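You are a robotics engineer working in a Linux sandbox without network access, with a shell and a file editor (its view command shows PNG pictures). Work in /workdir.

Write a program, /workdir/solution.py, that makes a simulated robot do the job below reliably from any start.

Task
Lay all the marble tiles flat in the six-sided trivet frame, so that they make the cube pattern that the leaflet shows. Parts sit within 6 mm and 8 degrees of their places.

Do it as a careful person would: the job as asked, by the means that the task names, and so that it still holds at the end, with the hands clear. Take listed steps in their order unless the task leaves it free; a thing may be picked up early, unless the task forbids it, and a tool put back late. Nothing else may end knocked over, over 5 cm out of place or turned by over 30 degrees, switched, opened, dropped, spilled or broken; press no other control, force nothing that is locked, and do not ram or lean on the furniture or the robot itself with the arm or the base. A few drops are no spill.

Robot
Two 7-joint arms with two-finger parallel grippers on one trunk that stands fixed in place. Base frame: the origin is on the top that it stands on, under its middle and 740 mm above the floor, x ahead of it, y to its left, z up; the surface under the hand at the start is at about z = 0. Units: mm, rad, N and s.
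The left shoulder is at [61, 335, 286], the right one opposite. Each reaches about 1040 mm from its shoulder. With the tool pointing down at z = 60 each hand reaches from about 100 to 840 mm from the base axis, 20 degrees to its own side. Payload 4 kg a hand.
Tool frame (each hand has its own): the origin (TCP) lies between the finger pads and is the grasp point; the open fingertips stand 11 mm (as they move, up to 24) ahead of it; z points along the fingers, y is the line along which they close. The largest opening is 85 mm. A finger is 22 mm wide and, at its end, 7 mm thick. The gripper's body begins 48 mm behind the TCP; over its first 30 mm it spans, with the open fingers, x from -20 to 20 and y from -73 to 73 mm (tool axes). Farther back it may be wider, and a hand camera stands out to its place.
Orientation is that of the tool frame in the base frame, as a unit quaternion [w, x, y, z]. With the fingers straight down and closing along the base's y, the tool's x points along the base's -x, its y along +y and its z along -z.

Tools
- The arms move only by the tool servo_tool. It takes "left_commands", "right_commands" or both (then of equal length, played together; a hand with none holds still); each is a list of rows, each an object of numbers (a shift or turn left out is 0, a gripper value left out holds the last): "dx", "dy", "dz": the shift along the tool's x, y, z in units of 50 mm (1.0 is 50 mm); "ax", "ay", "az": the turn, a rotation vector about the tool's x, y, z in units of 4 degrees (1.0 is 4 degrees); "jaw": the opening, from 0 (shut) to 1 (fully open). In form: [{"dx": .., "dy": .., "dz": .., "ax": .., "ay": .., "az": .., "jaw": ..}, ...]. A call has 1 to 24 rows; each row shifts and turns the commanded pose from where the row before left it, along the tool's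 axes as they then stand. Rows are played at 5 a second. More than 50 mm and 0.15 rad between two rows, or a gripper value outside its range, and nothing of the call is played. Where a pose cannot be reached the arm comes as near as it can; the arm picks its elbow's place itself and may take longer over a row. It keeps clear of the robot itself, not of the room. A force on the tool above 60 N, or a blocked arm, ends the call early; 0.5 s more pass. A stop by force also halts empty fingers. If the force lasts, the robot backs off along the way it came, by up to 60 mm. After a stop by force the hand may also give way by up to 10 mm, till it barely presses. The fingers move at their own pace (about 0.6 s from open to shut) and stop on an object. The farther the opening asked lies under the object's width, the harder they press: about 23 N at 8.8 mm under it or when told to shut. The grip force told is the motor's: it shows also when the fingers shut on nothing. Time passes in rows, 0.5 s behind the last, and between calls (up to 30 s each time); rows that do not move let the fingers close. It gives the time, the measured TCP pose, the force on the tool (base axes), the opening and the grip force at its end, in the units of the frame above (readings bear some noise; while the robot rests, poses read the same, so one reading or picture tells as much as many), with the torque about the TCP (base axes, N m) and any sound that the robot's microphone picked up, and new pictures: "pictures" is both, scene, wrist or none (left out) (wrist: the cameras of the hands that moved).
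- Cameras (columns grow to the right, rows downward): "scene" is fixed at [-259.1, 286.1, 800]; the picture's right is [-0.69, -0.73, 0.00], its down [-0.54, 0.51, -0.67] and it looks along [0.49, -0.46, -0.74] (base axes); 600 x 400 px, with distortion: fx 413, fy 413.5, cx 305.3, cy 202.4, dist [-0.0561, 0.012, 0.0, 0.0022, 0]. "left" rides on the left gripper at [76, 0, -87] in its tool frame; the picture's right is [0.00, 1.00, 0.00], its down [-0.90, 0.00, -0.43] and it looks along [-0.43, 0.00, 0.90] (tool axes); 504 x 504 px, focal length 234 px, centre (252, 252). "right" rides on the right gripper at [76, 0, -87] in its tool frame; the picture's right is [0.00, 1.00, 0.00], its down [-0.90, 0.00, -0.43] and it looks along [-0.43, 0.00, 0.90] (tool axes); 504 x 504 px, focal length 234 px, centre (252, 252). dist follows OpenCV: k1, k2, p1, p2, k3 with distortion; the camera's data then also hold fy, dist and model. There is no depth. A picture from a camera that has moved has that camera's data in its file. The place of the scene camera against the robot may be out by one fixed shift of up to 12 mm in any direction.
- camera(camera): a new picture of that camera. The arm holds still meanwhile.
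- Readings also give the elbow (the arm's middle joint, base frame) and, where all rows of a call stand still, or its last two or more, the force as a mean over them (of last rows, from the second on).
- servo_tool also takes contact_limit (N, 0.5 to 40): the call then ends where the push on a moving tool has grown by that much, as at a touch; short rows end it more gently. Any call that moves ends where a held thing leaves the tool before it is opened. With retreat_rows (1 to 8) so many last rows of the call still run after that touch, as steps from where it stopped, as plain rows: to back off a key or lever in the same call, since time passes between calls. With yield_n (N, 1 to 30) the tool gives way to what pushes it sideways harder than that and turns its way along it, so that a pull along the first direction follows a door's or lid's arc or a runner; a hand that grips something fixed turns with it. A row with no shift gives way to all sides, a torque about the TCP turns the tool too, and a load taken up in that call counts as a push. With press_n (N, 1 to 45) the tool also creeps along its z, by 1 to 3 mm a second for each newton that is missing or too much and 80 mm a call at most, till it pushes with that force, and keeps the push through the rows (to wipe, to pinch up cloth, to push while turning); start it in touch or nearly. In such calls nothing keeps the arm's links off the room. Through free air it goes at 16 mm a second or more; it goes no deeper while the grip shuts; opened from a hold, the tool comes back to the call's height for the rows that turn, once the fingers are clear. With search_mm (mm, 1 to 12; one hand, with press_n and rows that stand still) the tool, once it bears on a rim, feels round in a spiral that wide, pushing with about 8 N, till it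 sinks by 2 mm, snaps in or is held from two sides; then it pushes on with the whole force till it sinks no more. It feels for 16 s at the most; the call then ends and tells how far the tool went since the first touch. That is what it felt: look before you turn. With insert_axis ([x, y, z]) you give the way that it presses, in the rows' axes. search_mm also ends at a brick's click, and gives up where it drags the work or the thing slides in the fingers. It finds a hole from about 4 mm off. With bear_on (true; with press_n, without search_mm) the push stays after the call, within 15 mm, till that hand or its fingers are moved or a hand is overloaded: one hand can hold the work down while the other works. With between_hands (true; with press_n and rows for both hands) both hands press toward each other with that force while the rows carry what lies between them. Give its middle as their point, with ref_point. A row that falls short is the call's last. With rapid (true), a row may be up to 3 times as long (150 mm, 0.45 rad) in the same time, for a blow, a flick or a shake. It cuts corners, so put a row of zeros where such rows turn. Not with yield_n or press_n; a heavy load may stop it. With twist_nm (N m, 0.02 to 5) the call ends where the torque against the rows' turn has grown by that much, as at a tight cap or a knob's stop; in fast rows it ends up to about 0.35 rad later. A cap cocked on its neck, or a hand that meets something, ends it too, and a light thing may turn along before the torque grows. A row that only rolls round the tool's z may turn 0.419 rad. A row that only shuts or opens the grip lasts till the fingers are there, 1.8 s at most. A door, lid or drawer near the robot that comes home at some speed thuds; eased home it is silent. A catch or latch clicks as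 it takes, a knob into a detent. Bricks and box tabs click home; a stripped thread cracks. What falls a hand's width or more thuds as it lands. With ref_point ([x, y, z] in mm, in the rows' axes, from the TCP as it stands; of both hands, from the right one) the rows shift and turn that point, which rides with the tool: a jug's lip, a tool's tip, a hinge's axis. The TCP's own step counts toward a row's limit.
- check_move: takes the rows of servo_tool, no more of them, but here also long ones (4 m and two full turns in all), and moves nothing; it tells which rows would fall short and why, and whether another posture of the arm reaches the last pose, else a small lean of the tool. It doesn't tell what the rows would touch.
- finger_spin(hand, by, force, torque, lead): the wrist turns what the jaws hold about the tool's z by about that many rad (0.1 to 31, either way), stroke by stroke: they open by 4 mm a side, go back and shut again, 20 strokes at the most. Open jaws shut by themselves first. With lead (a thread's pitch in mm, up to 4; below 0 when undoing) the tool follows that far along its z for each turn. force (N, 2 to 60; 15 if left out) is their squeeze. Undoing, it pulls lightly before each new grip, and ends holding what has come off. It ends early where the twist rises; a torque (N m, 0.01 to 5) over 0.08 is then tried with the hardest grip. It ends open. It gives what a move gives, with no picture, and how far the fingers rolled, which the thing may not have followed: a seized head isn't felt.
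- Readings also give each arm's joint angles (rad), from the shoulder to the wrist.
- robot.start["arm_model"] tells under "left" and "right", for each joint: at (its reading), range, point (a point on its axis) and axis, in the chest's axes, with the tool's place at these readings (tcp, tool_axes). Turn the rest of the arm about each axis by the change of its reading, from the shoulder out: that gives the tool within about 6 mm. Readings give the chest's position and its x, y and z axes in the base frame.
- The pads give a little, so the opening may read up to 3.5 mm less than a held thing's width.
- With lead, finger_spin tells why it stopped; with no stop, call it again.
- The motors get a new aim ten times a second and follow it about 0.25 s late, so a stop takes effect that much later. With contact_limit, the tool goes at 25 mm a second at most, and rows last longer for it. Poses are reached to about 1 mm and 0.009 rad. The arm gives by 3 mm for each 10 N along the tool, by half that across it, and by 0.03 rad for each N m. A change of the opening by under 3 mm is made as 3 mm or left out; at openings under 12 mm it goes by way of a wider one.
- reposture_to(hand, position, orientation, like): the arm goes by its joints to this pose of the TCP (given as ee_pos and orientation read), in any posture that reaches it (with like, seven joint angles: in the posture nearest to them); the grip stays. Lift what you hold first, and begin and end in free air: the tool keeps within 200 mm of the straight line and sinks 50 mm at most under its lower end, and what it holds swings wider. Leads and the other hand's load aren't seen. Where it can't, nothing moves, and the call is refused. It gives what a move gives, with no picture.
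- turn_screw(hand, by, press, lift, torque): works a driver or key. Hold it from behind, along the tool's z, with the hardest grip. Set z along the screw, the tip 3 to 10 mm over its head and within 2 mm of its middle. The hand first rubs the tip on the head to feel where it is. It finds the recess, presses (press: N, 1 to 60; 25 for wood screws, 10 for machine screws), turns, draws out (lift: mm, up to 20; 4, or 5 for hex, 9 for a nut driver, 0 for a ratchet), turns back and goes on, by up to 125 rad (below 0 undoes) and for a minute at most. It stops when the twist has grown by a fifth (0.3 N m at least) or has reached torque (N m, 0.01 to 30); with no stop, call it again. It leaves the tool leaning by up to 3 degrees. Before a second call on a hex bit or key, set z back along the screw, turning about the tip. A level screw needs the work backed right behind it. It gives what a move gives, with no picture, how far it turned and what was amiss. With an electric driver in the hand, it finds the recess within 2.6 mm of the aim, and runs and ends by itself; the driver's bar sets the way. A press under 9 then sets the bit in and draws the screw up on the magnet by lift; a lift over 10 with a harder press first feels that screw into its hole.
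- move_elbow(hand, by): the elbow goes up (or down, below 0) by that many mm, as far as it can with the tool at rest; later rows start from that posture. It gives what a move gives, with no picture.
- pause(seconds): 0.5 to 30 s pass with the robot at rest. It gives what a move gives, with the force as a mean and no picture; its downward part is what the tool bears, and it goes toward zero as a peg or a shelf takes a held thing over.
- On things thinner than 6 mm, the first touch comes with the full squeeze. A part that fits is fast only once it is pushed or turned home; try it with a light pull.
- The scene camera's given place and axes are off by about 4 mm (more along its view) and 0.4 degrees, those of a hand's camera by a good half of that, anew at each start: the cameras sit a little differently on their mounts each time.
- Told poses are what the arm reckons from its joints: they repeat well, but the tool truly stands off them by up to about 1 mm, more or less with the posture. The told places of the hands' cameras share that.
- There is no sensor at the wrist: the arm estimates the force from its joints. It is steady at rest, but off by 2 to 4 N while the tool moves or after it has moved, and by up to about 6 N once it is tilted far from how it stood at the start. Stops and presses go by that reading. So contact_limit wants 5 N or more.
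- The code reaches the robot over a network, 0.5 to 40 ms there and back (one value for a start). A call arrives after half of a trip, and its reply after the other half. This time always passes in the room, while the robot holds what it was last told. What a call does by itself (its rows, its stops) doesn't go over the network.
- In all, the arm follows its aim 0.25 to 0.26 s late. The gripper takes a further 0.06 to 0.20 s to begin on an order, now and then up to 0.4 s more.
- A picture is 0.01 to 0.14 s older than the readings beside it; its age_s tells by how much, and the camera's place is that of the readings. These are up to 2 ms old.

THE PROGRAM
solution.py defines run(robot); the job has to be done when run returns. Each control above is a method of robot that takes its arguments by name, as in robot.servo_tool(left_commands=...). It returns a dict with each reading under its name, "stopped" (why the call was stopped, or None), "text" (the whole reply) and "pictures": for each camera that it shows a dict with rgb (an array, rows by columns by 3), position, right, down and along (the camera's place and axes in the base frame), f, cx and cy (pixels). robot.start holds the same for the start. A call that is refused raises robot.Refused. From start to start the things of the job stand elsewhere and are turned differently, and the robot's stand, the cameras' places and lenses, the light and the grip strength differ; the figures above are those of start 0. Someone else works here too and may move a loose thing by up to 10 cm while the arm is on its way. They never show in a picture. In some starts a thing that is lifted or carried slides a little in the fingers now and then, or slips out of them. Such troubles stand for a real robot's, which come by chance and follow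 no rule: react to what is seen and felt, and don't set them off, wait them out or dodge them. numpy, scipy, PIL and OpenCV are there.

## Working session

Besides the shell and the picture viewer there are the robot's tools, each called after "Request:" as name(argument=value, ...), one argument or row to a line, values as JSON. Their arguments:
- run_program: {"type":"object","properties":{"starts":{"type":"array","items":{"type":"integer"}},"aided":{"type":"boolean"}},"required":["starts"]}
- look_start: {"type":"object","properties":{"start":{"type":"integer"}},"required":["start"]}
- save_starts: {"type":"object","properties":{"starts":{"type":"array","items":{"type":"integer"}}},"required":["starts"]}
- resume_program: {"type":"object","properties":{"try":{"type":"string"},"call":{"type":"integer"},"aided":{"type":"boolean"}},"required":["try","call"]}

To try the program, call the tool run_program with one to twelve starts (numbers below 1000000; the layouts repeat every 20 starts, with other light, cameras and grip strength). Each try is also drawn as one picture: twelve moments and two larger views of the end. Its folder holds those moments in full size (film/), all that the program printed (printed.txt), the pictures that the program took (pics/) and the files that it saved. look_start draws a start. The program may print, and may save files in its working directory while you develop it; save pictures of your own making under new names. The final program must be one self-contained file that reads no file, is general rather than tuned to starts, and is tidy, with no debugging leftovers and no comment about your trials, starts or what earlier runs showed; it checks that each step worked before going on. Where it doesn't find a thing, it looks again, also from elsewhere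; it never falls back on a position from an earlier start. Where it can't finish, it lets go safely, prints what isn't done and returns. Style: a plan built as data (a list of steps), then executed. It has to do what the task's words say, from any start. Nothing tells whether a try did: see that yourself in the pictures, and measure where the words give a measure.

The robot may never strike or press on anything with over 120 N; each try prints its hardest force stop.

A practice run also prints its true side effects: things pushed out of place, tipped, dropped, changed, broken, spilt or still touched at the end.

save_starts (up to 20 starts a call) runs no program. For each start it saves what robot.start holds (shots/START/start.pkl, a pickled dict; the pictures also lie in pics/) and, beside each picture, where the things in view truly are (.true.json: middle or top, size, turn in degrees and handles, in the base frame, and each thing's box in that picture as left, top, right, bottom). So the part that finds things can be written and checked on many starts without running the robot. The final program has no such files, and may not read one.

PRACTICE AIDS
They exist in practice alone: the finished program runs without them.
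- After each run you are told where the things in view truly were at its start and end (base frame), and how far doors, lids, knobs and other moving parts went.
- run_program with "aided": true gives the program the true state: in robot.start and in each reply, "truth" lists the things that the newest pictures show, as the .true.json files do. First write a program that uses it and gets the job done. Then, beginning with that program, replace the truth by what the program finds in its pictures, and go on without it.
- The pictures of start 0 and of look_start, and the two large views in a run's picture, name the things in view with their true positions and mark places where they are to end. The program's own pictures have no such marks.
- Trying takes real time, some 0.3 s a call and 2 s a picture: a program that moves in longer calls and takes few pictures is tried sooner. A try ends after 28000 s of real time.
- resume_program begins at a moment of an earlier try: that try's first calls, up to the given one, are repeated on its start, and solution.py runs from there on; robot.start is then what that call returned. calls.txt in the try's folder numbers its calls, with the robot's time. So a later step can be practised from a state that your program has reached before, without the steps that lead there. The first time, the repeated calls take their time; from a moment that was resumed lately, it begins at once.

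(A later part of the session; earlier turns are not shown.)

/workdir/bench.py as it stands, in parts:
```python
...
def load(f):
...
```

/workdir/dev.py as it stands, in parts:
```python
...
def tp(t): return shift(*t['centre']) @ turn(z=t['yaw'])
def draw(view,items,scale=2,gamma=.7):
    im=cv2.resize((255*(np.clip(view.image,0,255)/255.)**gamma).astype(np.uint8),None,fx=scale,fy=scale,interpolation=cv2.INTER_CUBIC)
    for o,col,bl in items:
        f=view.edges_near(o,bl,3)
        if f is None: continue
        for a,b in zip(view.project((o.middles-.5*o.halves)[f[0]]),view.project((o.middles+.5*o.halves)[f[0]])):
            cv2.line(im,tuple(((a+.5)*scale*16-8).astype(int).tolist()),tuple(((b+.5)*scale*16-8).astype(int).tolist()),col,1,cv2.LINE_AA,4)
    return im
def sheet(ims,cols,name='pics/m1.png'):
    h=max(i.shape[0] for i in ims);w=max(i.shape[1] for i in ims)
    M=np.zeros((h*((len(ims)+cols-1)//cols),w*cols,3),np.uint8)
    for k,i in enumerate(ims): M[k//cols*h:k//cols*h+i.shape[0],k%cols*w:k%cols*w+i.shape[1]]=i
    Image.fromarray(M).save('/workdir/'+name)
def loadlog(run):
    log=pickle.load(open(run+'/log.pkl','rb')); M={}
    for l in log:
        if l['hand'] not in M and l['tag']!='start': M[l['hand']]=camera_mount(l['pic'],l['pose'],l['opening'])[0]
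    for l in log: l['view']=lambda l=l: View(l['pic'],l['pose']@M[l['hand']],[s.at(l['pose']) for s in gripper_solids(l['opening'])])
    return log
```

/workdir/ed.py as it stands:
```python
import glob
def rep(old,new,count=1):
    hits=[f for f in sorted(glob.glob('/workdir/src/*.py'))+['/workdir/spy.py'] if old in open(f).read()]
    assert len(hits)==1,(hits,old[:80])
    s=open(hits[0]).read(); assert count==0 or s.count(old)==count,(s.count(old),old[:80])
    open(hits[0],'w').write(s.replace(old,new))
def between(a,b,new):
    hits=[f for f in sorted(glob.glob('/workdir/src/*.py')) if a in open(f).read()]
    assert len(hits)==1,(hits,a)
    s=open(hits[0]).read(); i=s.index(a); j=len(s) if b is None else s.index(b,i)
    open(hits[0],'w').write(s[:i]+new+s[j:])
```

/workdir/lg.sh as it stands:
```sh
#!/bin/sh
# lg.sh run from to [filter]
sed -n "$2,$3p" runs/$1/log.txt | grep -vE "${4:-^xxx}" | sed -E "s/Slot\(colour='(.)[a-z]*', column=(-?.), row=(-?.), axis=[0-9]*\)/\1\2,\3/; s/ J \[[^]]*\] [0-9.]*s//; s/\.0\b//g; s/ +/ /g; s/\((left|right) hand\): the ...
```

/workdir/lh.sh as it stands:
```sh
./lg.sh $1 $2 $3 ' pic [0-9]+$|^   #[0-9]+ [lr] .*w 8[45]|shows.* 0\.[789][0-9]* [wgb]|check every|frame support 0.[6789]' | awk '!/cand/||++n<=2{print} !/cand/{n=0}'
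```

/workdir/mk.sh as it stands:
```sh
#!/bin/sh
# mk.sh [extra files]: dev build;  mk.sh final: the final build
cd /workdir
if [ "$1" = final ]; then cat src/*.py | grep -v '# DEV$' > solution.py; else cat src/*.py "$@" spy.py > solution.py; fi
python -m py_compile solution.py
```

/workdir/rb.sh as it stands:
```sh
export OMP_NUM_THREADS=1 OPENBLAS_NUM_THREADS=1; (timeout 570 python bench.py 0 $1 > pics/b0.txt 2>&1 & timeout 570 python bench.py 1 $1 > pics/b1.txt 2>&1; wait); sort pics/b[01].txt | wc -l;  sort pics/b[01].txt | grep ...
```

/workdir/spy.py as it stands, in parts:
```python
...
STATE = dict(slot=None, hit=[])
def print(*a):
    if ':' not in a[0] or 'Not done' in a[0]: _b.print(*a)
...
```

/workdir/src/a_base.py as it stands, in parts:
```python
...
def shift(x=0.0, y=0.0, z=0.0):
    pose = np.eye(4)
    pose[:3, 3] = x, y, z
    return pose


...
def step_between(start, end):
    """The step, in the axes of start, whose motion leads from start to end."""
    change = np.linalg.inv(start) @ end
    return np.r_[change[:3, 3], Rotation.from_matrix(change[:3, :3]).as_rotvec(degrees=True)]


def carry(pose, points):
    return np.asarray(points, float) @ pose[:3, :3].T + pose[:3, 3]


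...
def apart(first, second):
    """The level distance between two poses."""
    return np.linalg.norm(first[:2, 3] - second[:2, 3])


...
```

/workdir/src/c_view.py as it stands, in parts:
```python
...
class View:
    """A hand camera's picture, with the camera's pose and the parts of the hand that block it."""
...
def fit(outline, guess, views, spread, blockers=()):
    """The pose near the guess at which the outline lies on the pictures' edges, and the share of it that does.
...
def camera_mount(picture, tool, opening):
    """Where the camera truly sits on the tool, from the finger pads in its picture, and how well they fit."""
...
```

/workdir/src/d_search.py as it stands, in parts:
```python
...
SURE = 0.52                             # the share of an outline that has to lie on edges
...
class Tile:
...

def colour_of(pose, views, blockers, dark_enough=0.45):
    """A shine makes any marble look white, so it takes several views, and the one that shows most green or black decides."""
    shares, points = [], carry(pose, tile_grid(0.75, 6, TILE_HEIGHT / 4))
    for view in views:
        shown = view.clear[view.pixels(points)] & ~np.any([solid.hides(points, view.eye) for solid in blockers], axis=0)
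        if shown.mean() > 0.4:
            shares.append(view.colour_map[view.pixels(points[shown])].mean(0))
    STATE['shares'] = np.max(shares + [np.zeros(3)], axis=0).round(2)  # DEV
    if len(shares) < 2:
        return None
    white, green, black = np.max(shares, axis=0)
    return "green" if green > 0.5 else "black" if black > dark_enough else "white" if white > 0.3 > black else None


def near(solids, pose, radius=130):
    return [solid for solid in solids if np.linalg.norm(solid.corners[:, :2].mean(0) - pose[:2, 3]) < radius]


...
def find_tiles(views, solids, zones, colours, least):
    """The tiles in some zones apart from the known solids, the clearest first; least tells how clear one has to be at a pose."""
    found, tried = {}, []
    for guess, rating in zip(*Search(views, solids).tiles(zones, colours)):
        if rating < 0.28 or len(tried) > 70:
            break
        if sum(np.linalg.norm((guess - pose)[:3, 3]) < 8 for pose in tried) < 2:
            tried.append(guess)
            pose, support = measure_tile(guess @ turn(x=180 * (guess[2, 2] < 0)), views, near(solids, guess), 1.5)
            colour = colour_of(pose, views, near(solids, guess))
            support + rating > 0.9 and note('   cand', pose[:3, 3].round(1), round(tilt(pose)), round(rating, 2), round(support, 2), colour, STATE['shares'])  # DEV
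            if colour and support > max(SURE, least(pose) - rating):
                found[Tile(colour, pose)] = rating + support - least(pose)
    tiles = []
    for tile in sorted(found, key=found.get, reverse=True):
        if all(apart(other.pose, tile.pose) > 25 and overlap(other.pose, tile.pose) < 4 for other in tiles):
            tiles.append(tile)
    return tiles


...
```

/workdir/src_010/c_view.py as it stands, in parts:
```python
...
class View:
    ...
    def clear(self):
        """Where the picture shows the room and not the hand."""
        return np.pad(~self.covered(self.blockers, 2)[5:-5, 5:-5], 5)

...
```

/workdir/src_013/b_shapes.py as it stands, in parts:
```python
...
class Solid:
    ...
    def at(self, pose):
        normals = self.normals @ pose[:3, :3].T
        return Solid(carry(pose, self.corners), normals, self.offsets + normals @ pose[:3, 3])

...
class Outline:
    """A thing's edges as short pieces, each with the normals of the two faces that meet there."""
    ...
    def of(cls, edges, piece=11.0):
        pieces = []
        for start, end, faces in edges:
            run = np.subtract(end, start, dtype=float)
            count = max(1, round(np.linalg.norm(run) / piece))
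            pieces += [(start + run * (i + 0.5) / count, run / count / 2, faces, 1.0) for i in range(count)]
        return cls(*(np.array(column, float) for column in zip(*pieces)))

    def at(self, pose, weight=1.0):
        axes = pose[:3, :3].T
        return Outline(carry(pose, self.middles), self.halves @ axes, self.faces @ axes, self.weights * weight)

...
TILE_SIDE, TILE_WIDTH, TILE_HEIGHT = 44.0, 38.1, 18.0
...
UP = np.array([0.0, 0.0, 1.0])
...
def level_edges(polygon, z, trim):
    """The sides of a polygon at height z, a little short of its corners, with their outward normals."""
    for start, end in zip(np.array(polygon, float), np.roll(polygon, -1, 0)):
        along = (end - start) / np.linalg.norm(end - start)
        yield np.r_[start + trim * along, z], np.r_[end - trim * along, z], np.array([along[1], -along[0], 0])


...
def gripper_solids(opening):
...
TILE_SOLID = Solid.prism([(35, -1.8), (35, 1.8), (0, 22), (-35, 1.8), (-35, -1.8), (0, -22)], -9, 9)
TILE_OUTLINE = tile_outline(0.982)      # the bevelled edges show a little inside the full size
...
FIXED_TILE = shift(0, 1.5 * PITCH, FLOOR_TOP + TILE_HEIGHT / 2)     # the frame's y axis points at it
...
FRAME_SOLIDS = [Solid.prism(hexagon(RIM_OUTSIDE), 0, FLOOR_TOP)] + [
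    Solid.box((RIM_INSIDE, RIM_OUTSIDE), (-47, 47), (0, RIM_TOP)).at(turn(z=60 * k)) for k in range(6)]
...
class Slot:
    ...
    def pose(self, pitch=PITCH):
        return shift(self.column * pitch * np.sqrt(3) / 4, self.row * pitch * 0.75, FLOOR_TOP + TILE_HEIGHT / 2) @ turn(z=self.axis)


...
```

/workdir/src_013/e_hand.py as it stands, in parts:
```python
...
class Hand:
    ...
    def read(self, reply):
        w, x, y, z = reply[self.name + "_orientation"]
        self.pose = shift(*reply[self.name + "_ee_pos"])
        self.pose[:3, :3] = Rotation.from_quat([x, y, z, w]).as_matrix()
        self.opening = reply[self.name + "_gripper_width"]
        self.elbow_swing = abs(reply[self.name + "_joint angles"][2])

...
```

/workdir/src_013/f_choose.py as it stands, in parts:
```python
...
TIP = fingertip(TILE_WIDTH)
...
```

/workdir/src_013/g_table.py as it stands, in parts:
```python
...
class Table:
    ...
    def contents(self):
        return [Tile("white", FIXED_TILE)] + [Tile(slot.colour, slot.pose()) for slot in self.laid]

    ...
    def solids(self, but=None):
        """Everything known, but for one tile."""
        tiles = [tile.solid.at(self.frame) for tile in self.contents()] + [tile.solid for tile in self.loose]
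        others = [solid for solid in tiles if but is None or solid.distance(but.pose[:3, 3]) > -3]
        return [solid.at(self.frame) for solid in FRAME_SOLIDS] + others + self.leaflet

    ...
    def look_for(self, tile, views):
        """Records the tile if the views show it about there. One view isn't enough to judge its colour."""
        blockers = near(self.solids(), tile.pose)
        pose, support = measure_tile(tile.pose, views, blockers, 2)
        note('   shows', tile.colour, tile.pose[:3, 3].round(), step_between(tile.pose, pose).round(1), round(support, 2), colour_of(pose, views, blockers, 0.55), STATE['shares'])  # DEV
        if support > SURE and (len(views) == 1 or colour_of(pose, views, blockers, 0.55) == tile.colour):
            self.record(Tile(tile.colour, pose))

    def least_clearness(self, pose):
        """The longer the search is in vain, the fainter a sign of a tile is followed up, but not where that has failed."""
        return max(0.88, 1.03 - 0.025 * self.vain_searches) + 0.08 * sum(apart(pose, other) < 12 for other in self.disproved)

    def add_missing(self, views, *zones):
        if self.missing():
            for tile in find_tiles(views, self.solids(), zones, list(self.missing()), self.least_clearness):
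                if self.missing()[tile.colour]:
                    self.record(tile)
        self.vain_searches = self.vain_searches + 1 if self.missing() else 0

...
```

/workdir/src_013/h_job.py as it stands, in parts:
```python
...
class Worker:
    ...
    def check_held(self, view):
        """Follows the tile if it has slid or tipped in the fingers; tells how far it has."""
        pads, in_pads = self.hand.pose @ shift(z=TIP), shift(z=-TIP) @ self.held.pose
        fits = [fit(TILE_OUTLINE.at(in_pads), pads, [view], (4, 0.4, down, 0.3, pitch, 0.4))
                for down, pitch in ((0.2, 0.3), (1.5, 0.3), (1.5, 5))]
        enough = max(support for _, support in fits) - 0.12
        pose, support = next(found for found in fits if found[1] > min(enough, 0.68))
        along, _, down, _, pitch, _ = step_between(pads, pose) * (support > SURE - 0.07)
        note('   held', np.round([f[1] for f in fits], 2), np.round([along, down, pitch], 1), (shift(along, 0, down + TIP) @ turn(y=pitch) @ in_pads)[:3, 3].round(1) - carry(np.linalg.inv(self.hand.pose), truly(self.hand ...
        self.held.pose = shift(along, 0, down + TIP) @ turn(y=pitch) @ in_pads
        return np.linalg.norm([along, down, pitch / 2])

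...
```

View /workdir/pics/m1.png

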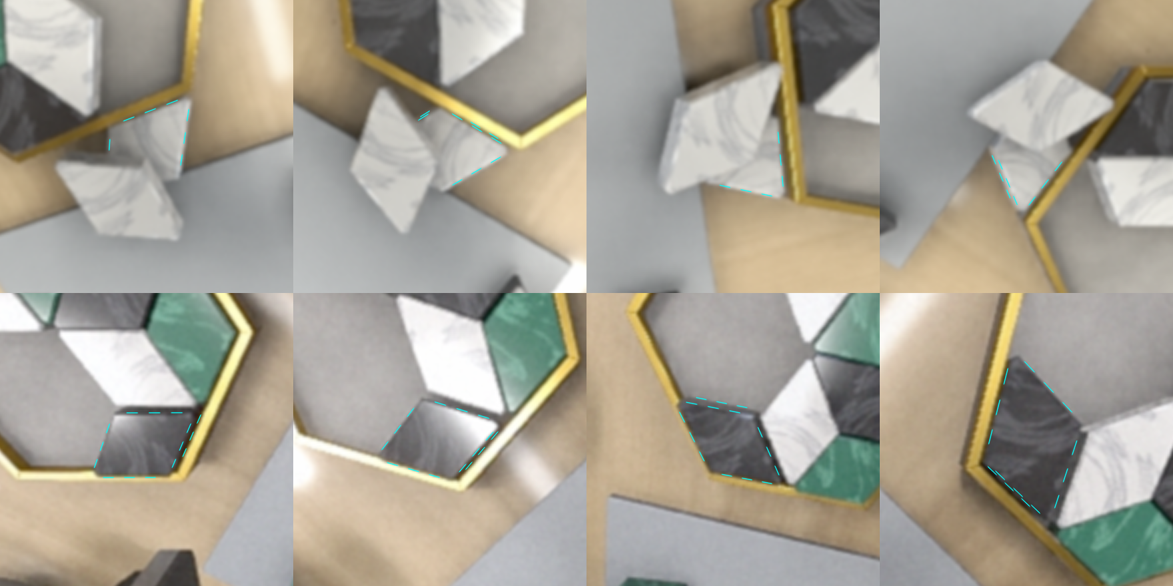

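```bash
cd /workdir && cat > e9.py <<'E'
from ed import *
rep("dark_enough=0.45","dark_enough")
rep('''            colour = colour_of(pose, views, near(solids, guess))
''','''            tile = Tile(colour_of(pose, views, near(solids, guess), np.interp(rating + support, (1.0, 1.2), (0.8, 0.35))), pose)
''')
rep("round(support, 2), colour, STATE","round(support, 2), tile.colour, STATE")
rep('''            if colour and support > max(SURE, least(pose) - rating):
                found[Tile(colour, pose)] = rating + support - least(pose)
''','''            if tile.colour and support > max(SURE, least(tile) - rating):
                found[tile] = rating + support - least(tile)
''')
rep("least tells how clear one has to be at a pose.","least tells how clear a tile has to be.")
between("    def least_clearness","    def add_missing",'''    def least_clearness(self, tile):
        """The longer the search is in vain, the fainter a sign of a tile is followed up, but not where that has failed.

        What seems to lie right on a known tile of the same colour may just be that tile.
        """
        known = self.loose + [Tile(other.colour, self.frame @ other.pose) for other in self.contents()]
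        double = any(other.colour == tile.colour and apart(other.pose, tile.pose) < 20 for other in known)
        failures = sum(apart(tile.pose, pose) < 12 for pose in self.disproved)
        return max(0.88, 1.03 + 0.12 * double - 0.025 * self.vain_searches) + 0.08 * failures

''')
rep("colour_of(pose, views, blockers, 0.55)","colour_of(pose, views, blockers, 0.45)",2)
E
python e9.py; sed -n 100,160p runs/013_start17/log.txt > /dev/null; sh lh.sh 013_start17 100 150; sh lh.sh 013_start26 325 375
```

```text
FILL b1,1
PICK black [ 416.8 -339.1 16.8] tilt 0 right cost 0.1 open 54 lean 0 True
 #55 r 98.3 [416.5 -339.4 102.7] F [0.9 1.5 -0.3] w 53.8
 confirm [-1.5 -0.1 0.2 -0. -0. 0.6] 0.86
 #57 r 99.3 [415.9 -337.8 62.5] F [0 1.4 0.1] w 53.8
 #58 r 100.8 [415.3 -337.7 43.3] F [0.8 1 -0.4] w 53.8
 confirm [-0.2 -0. -0.1 -0. 0. 0.4] 0.78
 #60 r 102.6 [415.8 -337.5 43.2] F [0.6 0.7 -0.6] w 38.1
 #61 r 106.3 [394.8 -47.1 75.4] F [2 0.7 -0.9] w 38.1
 #62 pic 20 ('black' [395 -47 49] 150 0)
 held [0.75 0.75 0.84] [-0.1 -0. -0. ] [-0.4 0.2 -0.2] 0
 #63 r 109.1 [397 -42.7 56] F [1.3 1.8 -1.2] w 38.1
 #64 pic 21 ('black' [397 -43 30] 150 0)
 held [0.66 0.82 0.81] [-4.2 3.9 0. ] [-4.3 -0.2 4.1] 0
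 #65 r 110.3 [398.7 -47.2 79.7] F [0.5 1.1 -1.7] w 38.1
 #66 pic 22 ('black' [398 -47 53] 150 0)
 held [0.66 0.67 0.7 ] [ 0.4 -0. 0.1] [-3.3 0.3 3.4] 0
 #67 r 113.2 [398.7 -43.1 65.3] F [-0.2 0.9 0.2] w 38.1 stopped in row 11 TOUCH
 #68 r 114.3 [398.6 -47.1 79.3] F [0.2 2.5 -1.9] w 38.1
 held [0.65 0.71 0.7 ] [ 0. -0. 0.1] [-4.3 0.2 3.7] 0
 #70 r 117 [400.5 -43.7 66.7] F [0 1.6 0.4] w 38.1 stopped in row 10 TOUCH
 #71 r 117.9 [398.9 -46.7 78.9] F [0.6 2 -1] w 38.1
 held [0.65 0.74 0.73] [ 0. -0. 0.1] [-4.1 0.6 4.1] 0
 #73 r 121.1 [399.5 -44.5 56.1] F [0.1 -0.9 0.8] w 38.1
 #74 pic 25 ('black' [399 -45 30] 150 0)
 held [0.64 0.64 0.77] [-2.6 3.2 -2.3] [-6.4 -0.5 6.9] 0
 #75 r 122.5 [399.4 -47 82.5] F [2.1 1.5 -0.5] w 38.1
 #76 pic 26 ('black' [400 -47 56] 150 2)
 held [0.6 0.73 0.61] [ 5.5 -5. 0. ] [-0.8 -0.1 1.6] 2
MISHAP lay tile 3 (black) the tile doesn't go into its slot
PUT DOWN [ 340. -450. 37.] 2
 #78 r 128 [341.1 -450.1 77.6] F [1.2 -1.1 -1.5] w 38.1
 #79 r 131.3 [341.1 -450.3 37.4] F [1.8 1.4 -1.4] w 38.1
 #80 r 132.3 [341.1 -450.3 37.4] F [1.8 1.4 -0.9] w 44.8
 #81 r 133.6 [340.1 -449.4 109.8] F [1.2 0.9 1.2] w 44.8
look around [394. -47.]
 #83 pic 27 ('black' [342 -451 9] 126 0)
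FILL w0,-2
PICK white [291.4 274.7 17.1] tilt 0 left cost 1.3 open 54 lean 12 True
 #190 l 276.7 [297.2 267.2 101.5] F [0 -0.6 -1.3] w 54
 confirm [ 1.6 0. -0.1 -0. 0. -0.8] 0.76
 #192 l 277.7 [296.9 268.3 62] F [-0.7 -0.9 -0.7] w 54
 #193 l 279.4 [294.2 271.9 41.7] F [0 -1.1 0.2] w 54
 confirm [-1.4 -0.1 0.1 0. -0. 1.6] 0.68
 #195 l 281.1 [294.2 272 41.9] F [0 -1 0.2] w 37.9
 #196 l 284.8 [213.2 -16.5 73.2] F [-0.4 -0.4 -2.9] w 37.9
 #197 pic 65 ('white' [211 -13 48] -87 0)
 held [0.74 0.75 0.8 ] [ 0. -0. -0.2] [ 0.2 -0. -0.4] 0
 #198 l 287.5 [217.2 -16.6 56.7] F [-0.1 -1.7 -0.8] w 37.9
 #199 pic 66 ('white' [215 -14 32] -87 0)
 held [0.49 0.73 0.75] [-4.4 3.9 -0. ] [-4.8 -0.5 4. ] 0
 frame search [306.4 -47.7] -27.4 0.42
 #200 l 289.5 [216.6 -20.6 76.4] F [-0.6 -1.6 -3.4] w 37.9
 #201 pic 67 ('white' [215 -18 51] -87 0)
 held [0.66 0.73 0.79] [ 3.9 -3.1 -0.2] [-1.3 0. 0.4] 0
 #202 l 292.6 [217.3 -16.8 56.7] F [1.5 -1.6 -0.8] w 37.9
 #203 pic 68 ('green' [251 -32 23] 33 0)
 held [0.57 0.87 0.86] [-4.1 3.4 0. ] [-4.7 -0.5 4.3] 0
 #204 l 293.8 [216.6 -21.6 77.3] F [-1.6 -0.4 -1.8] w 37.9
 held [0.66 0.73 0.78] [ 3.9 -3.1 -0.2] [-1.3 -0.1 0.7] 1
 #206 l 296.8 [218.7 -15.8 56.9] F [0 0 -1.9] w 37.9
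 #207 pic 70 ('white' [217 -13 32] -87 1) ('white' [286 -48 23] -87 0)
 held [0.53 0.86 0.86] [-4.3 3.6 0. ] [-5.2 0.1 4.6] 1
 frame support 0.56
 frame search [305.6 -45.8] 153.3 0.36
 #208 l 298.9 [216.7 -21.1 76.7] F [-0.8 -1.5 -1.2] w 37.9
 held [0.69 0.75 0.8 ] [0.2 0. 0. ] [-4.7 0.2 4.8] 1
 #210 l 301.6 [225.1 -20.1 65.7] F [-0.5 -1.8 0.8] w 37.9 stopped in row 10 TOUCH
 #211 l 302.6 [214.9 -21 78.1] F [0.5 -1.2 -1.1] w 37.9
 #212 pic 72 ('white' [213 -18 53] -87 1)
 held [0.68 0.74 0.78] [-0. 0. 0.] [-4.9 -0. 4.4] 1
 frame support 0.58
 frame search [285.8 76.4] 90.7 0.32
 #213 l 306.1 [220.4 -23.5 65.3] F [0.5 -0.6 -1.5] w 37.9 stopped in row 11 TOUCH
MISHAP lay tile 11 (white) the tile doesn't go into its slot
PUT DOWN [ 273. -280. 37.] -11
```

```bash
cd /workdir && cat > t22.py <<'E'
exec(open('dev.py').read())
import sys
ims=[]
for a in sys.argv[1:]:
    run,ks=a.split(':'); log=loadlog('runs/'+run)
    for k in map(int,ks.split(',')):
        l=log[k]; v=l['view'](); t=min([t for t in l['truth'] if 'marble' in t['name']],key=lambda t:np.linalg.norm(t['centre']-carry(l['pose'],[0,0,25])))
        pads=l['pose']@shift(z=TIP); o=TILE_OUTLINE.at(np.linalg.inv(pads)@tp(t))
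        fs=[fit(o,pads,[v],(4,.4,d,.3,p,.4)) for d,p in ((.2,.3),(1.5,.3))]
        print(k,[(step_between(pads,f[0]).round(1),round(f[1],2)) for f in fs])
        ims.append(draw(v,[(o.at(fs[0][0]),(0,255,255),[]),(o.at(fs[1][0]),(255,0,0),[])],3)[620:1120,500:1010])
    [l.clear() for l in log]
sheet(ims,3)
E
python t22.py 013_start26:66,68 013_start17:21 | sed 's/np.float64//g; s/array//g'; grep -h " held " runs/013*/log.txt | awk -F'[][]' '{split($4,a," "); if (a[1]^2+a[2]^2+a[3]^2/4>4) print}' | cut -c1-80
```

```text
66 [(([-0.2, -0.1, -0. , -0.1, -0.2, -0.3]), (0.59)), (([-3.9, -0.1,  3.2, -0. ,  0.1,  0.2]), (0.67))]
68 [(([-2.1,  0.2,  0.1, -0.1, -0.1,  0. ]), (0.52)), (([-4.1, -0.1,  3.6, -0. ,  0. ,  0.2]), (0.83))]
21 [(([ 0.4, -0. , -0. ,  0. , -0.1, -0.1]), (0.67)), (([-4.1, -0.3,  3.9, -0.1,  0. ,  0.3]), (0.8))]
   held [0.65 0.7  0.86] [-1.7  2.3 -0.2] [-2.2  0.   1.7] 4
   held [0.57 0.58 0.71] [ 1.7 -2.8  3.2] [ 1.2  0.4 -2.5] 0
   held [0.63 0.78 0.82] [-2.9  2.   0.1] [-2.4  0.2  1.5] 0
   held [0.64 0.89 0.88] [ 3.6 -2.9 -0.1] [ 0.1  0.2 -1. ] 0
   held [0.66 0.66 0.85] [-0.  -1.8  3.2] [ 0.1  0.7 -2. ] 2
   held [0.66 0.82 0.81] [-4.2  3.9  0. ] [-4.3 -0.2  4.1] 0
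   held [0.64 0.64 0.77] [-2.6  3.2 -2.3] [-6.4 -0.5  6.9] 0
   held [0.6  0.73 0.61] [ 5.5 -5.   0. ] [-0.8 -0.1  1.6] 2
   held [0.64 0.67 0.81] [-0.4 -0.5  4.7] [ 0.9  0.6 -0.1] 0
   held [0.65 0.66 0.83] [-3.6  4.3 -4. ] [-2.9  0.   4.1] 5
   held [0.67 0.81 0.82] [-2.8  1.9  0.1] [-2.1  0.   2.2] 0
   held [0.67 0.76 0.87] [-3.   2.9  0.1] [-2.2 -0.1  3. ] 0
   held [0.65 0.84 0.84] [ 2.5 -2.2 -0. ] [0.9 0.1 0.5] 0
   held [0.66 0.77 0.88] [-2.7  2.4  0.1] [-1.9  0.3  2.7] 0
   held [0.6  0.83 0.82] [ 2.7 -2.4 -0.1] [1.  0.4 0.5] 1
   held [0.64 0.74 0.81] [-2.3  1.5  0.2] [-1.4 -0.8  2. ] 0
   held [0.58 0.7  0.79] [ 2.2 -2.1 -0.3] [ 2.4 -0.2 -3.3] 4
   held [0.66 0.79 0.79] [-2.5  1.9  0.1] [-2.9  0.4  2.2] 0
   held [0.55 0.66 0.69] [1.  2.4 0.2] [-1.3 -0.2  0.7] 3
   held [0.67 0.67 0.83] [ 1.  -2.5  3.1] [-0.5  1.  -2.4] 0
   held [0.67 0.67 0.89] [-0.  -1.4  3.8] [-0.1  0.1 -1.1] 1
   #79 l 135.3 [326.1, -38.8, 78.2] F [-1.4, 2.9, 3.8] w 0.0 J [ 1.2  0.6  0.3  
   held [0.57 0.72 0.72] [ 1.  -2.1 -0. ] [ 0.6  0.  -2. ] 0
   held [0.54 0.77 0.85] [-0.   2.6  0.2] [-0.2  0.1  1.1] 2
   held [0.56 0.85 0.83] [-4.   3.7  0.1] [-4.6  0.2  3.7] 0
   held [0.68 0.84 0.82] [-3.8  2.5  0.1] [-3.3 -0.1  2.9] 0
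   held [0.64 0.88 0.88] [ 4.1 -3.  -0.1] [0.3 0.2 0. ] 0
   held [0.61 0.69 0.89] [0.1 3.5 0.3] [-1.6  0.1  0.9] 4
   held [0.64 0.81 0.77] [-4.4  3.9  0.1] [-4.8  0.5  3.3] 0
   held [0.49 0.73 0.75] [-4.4  3.9 -0. ] [-4.8 -0.5  4. ] 0
   held [0.66 0.73 0.79] [ 3.9 -3.1 -0.2] [-1.3  0.   0.4] 0
   held [0.57 0.87 0.86] [-4.1  3.4  0. ] [-4.7 -0.5  4.3] 0
   held [0.66 0.73 0.78] [ 3.9 -3.1 -0.2] [-1.3 -0.1  0.7] 1
   held [0.53 0.86 0.86] [-4.3  3.6  0. ] [-5.2  0.1  4.6] 1
   held [0.5  0.52 0.71] [0.5 0.6 6.4] [ 0.1  0.1 -1.1] 4
   held [0.66 0.66 0.78] [ 0.7 -2.3  4.5] [ 1.   0.3 -1.9] 0
   held [0.61 0.68 0.77] [ 2.6 -2.8 -0.3] [ 3.5  0.2 -5.1] 5
   held [0.54 0.58 0.7 ] [-2.8  1.8  0. ] [-3.8  0.   2.3] 4
   held [0.52 0.61 0.65] [ 1.2 -2.  -0.1] [ 1.3  0.1 -2.7] 0
   held [0.67 0.72 0.72] [-2.   0.1  0.1] [-1.4 -0.2 -0.7] 0
   held [0.55 0.55 0.7 ] [-0.6 -1.5  3.1] [-0.4 -0.6 -1.2] 0
   held [0.67 0.9  0.95] [-3.1  2.5  0.3] [-2.9 -0.2  3. ] 0
   held [0.66 0.84 0.85] [-3.1  2.  -0. ] [-3.3 -0.4  1.8] 0
   held [0.59 0.75 0.76] [ 3.7 -2.9 -0.2] [ 1.1  0.3 -0.7] 0
   held [0.66 0.84 0.84] [-3.3  2.1 -0. ] [-2.8  0.2  2.4] 0
   held [0.6  0.77 0.77] [ 3.8 -3.4 -0.1] [ 1.1  0.4 -1.1] 0
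   held [0.71 0.89 0.88] [-2.1  0.  -0. ] [-1.4  0.3  0.1] 0
   held [0.68 0.78 0.91] [-1.8  1.7  0.2] [-1.2 -0.1  1.6] 1
   held [0.51 0.73 0.7 ] [-1.6  3.1  0.1] [-3.7  0.3  3.6] 0
   held [0.6  0.71 0.77] [ 3.2 -2.4 -0.2] [-0.3  0.9  1.1] 0
   held [0.64 0.84 0.82] [-3.3  2.6  0.1] [-3.8 -0.2  3.1] 0
   held [0.57 0.66 0.78] [ 3.2 -2.3 -0.2] [-0.4  0.5  1.2] 0
   held [0.66 0.88 0.89] [-3.2  2.9  0.2] [-2.5  0.9  3.2] 1
   held [0.63 0.77 0.8 ] [ 2.9 -2.5 -0.2] [-0.4  1.1  0.1] 1
   held [0.73 0.93 0.93] [-2.3  0.  -0. ] [-2.6 -0.3  0.2] 0
   held [0.64 0.78 0.79] [-3.2  2.   0.1] [-3.4  0.7  1.7] 0
   held [0.58 0.78 0.78] [ 3.6 -2.9 -0.1] [ 0.1 -0.1 -1.4] 0
   held [0.67 0.79 0.79] [-3.5  2.7  0.1] [-3.3  0.3  1.5] 0
   held [0.58 0.81 0.81] [ 3.5 -2.7 -0.1] [ 0.2  0.5 -1.2] 0
   held [0.66 0.78 0.81] [-3.3  2.5  0.2] [-2.7  0.5  2. ] 0
   held [0.66 0.84 0.83] [ 3.3 -2.6 -0.1] [-0.2  0.4 -0.8] 0
   held [0.48 0.68 0.88] [0.2 2.6 0.2] [-0.6  0.1  0.7] 2
   held [0.47 0.52 0.75] [-1.5  0.2  3.8] [-1.3 -0.2  0.6] 2
   held [0.66 0.7  0.79] [-0.9  2.4  0.3] [ 0.5 -0.2  0.4] 2
```

View /workdir/pics/m1.png

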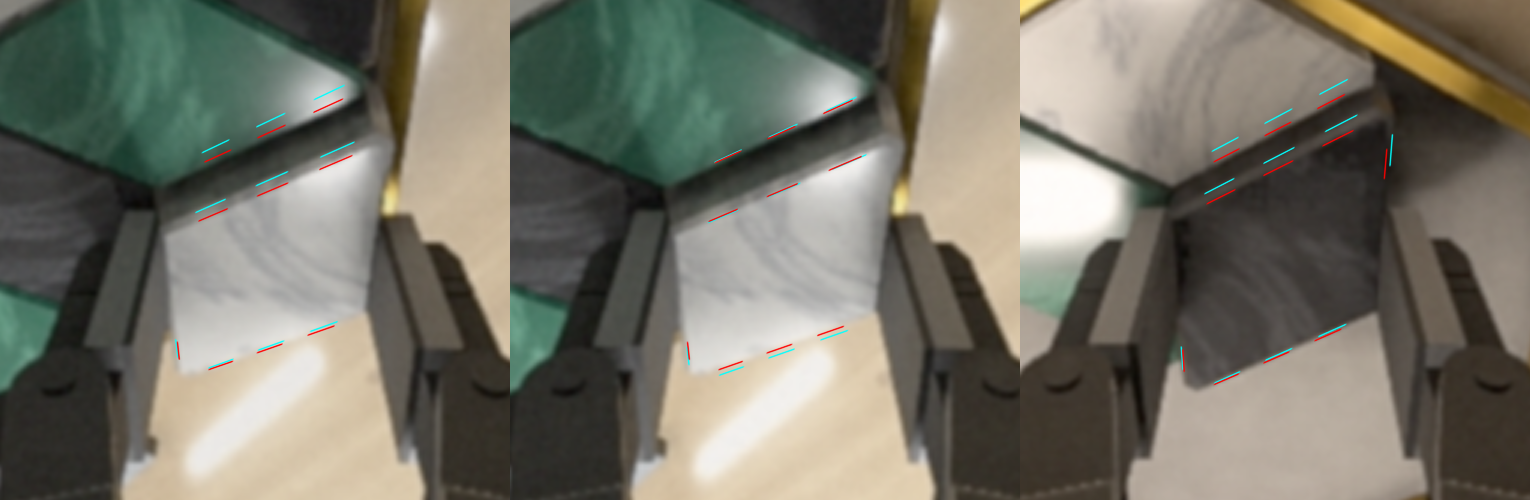

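```bash
cd /workdir && cat > t23.py <<'E'
exec(open('dev.py').read())
import re,os
D=[]
for run in sorted(glob.glob('runs/01[23]*')):
    log=pickle.load(open(run+'/log.pkl','rb')); M={}
    for l in log:
        if l['hand'] not in M: M[l['hand']]=camera_mount(l['pic'],l['pose'],l['opening'])[0]
    for m in re.finditer(r' pic (\d+)[^\n]*\n   held',open(run+'/log.txt').read()):
        l=log[int(m[1])]; D.append(dict(l,mount=M[l['hand']],run=run[5:],k=int(m[1])))
    del log
pickle.dump(D,open('pics/held.pkl','wb')); print(len(D))
E
python t23.py; cat > t24.py <<'E'
exec(open('dev.py').read())
import sys
D=pickle.load(open('pics/held.pkl','rb'))
def bevel_outline(inset,drop,inset2,drop2):
    out=[]
    for way,i,d in ((1,inset,drop),(-1,inset2,drop2)):
        rh=(1-i/19.05)*np.array([(TILE_WIDTH, 0), (0, TILE_SIDE / 2), (-TILE_WIDTH, 0), (0, -TILE_SIDE / 2)])
        out+=[(s,e,(n,way*UP)) for s,e,n in level_edges(rh,way*(9-d),4)]
    return Outline.of(out)
def prep(l):
    v=View(l['pic'],l['pose']@l['mount'],[s.at(l['pose']) for s in gripper_solids(l['opening'])])
    ts=sorted([t for t in l['truth'] if 'marble' in t['name']],key=lambda t:np.linalg.norm(t['centre']-carry(l['pose'],[0,0,25])))
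    fr=[shift(z=-16)@tp(t) for t in l['truth'] if 'frame' in t['name']]
    bl=[TILE_SOLID.at(tp(t)) for t in ts[1:7]]+[s.at(f) for f in fr for s in FRAME_SOLIDS+[TILE_SOLID.at(FIXED_TILE)]]
    return v,ts[0],bl
if __name__=='__main__':
  R={}
  for l in D[::2]:
    v,t,bl=prep(l)
    if t['tilt'] not in (0,180): continue
    pads=l['pose']@shift(z=TIP); P=np.linalg.inv(pads)@tp(t); P[1,3]=0
    for name,o,b in (('old',TILE_OUTLINE,[]),('block',TILE_OUTLINE,bl),('b.8',bevel_outline(.8,.4,.35,.9),bl),('b1.2',bevel_outline(1.2,0,.35,.9),bl)):
        fs=[fit(o.at(P),pads,[v],(4,.4,d,.3,p,.4),b) for d,p in ((.2,.3),(1.5,.3),(1.5,5))]
        R.setdefault((name,t['centre'][2]<40),[]).append([[*step_between(pads,f[0])[[0,2,4]],f[1]] for f in fs])
  for k,r in R.items():
    r=np.array(r); print(k,len(r))
    for i in range(3): print('   ',r[:,i].mean(0).round(2),r[:,i].std(0).round(2),np.percentile(r[:,i,3],[0,5]).round(2))
E
time python t24.py
```

```text
450
('old', False) 101
    [-0.12 -0.02 -0.09  0.78] [0.73 0.05 0.1  0.07] [0.58 0.67]
    [ 0.05 -0.33 -0.07  0.8 ] [0.82 0.75 0.07 0.07] [0.59 0.67]
    [ 0.13 -1.01  1.63  0.85] [0.75 1.07 2.41 0.06] [0.69 0.74]
('block', False) 101
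    [-0.12 -0.02 -0.09  0.78] [0.73 0.05 0.1  0.07] [0.58 0.67]
    [ 0.05 -0.33 -0.07  0.8 ] [0.82 0.75 0.07 0.07] [0.59 0.67]
    [ 0.13 -1.01  1.63  0.85] [0.75 1.07 2.41 0.06] [0.69 0.74]
('b.8', False) 101
    [-0.34 -0.02  0.08  0.71] [0.83 0.04 0.22 0.06] [0.54 0.62]
    [ 0.06 -0.64  0.08  0.74] [1.08 1.07 0.2  0.05] [0.61 0.66]
    [ 0.23 -0.86  0.51  0.86] [0.8  1.01 2.36 0.05] [0.72 0.76]
('b1.2', False) 101
    [-0.31 -0.03  0.06  0.78] [0.91 0.05 0.08 0.1 ] [0.47 0.6 ]
    [ 0.07 -0.71  0.09  0.81] [0.96 0.97 0.08 0.08] [0.57 0.67]
    [ 0.2  -0.68 -0.41  0.85] [0.84 0.85 2.23 0.06] [0.69 0.74]
('old', True) 61
    [-0.51 -0.01 -0.06  0.73] [0.91 0.06 0.15 0.09] [0.51 0.57]
    [-1.07  0.53 -0.01  0.77] [1.79 1.64 0.13 0.09] [0.56 0.61]
    [-0.96  0.25 -0.17  0.81] [1.58 1.53 2.4  0.1 ] [0.56 0.65]
('block', True) 61
    [-0.08 -0.05 -0.13  0.85] [0.56 0.05 0.11 0.08] [0.62 0.71]
    [ 0.11 -0.56 -0.03  0.9 ] [1.21 1.19 0.1  0.07] [0.71 0.76]
    [-0.03 -0.54  0.18  0.92] [0.85 0.76 1.78 0.06] [0.71 0.79]
('b.8', True) 61
    [-0.2  -0.03 -0.03  0.75] [0.95 0.07 0.23 0.1 ] [0.5  0.55]
    [ 0.94 -1.46 -0.04  0.87] [1.75 1.65 0.15 0.08] [0.67 0.72]
    [ 0.5  -0.9  -0.81  0.91] [1.03 0.78 1.92 0.05] [0.76 0.8 ]
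('b1.2', True) 61
    [-0.27 -0.03  0.    0.74] [0.94 0.04 0.12 0.14] [0.45 0.53]
    [ 1.36 -2.01 -0.05  0.86] [2.03 1.92 0.13 0.07] [0.62 0.74]
    [ 0.81 -1.11 -1.81  0.89] [1.17 0.9  2.02 0.06] [0.7  0.79]
real	0m17.395s
user	0m17.069s
sys	0m0.507s
```

```bash
cd /workdir && cat > e10.py <<'E'
from ed import *
rep('''        fits = [fit(TILE_OUTLINE.at(in_pads), pads, [view], (4, 0.4, down, 0.3, pitch, 0.4))
''','''        fits = [fit(TILE_OUTLINE.at(in_pads), pads, [view], (4, 0.4, down, 0.3, pitch, 0.4), near(self.table.solids(), pads))
''')
E
python e10.py && ./mk.sh && rm -f runs/00[1-8]*/log.pkl
```

```text
(no output)
```

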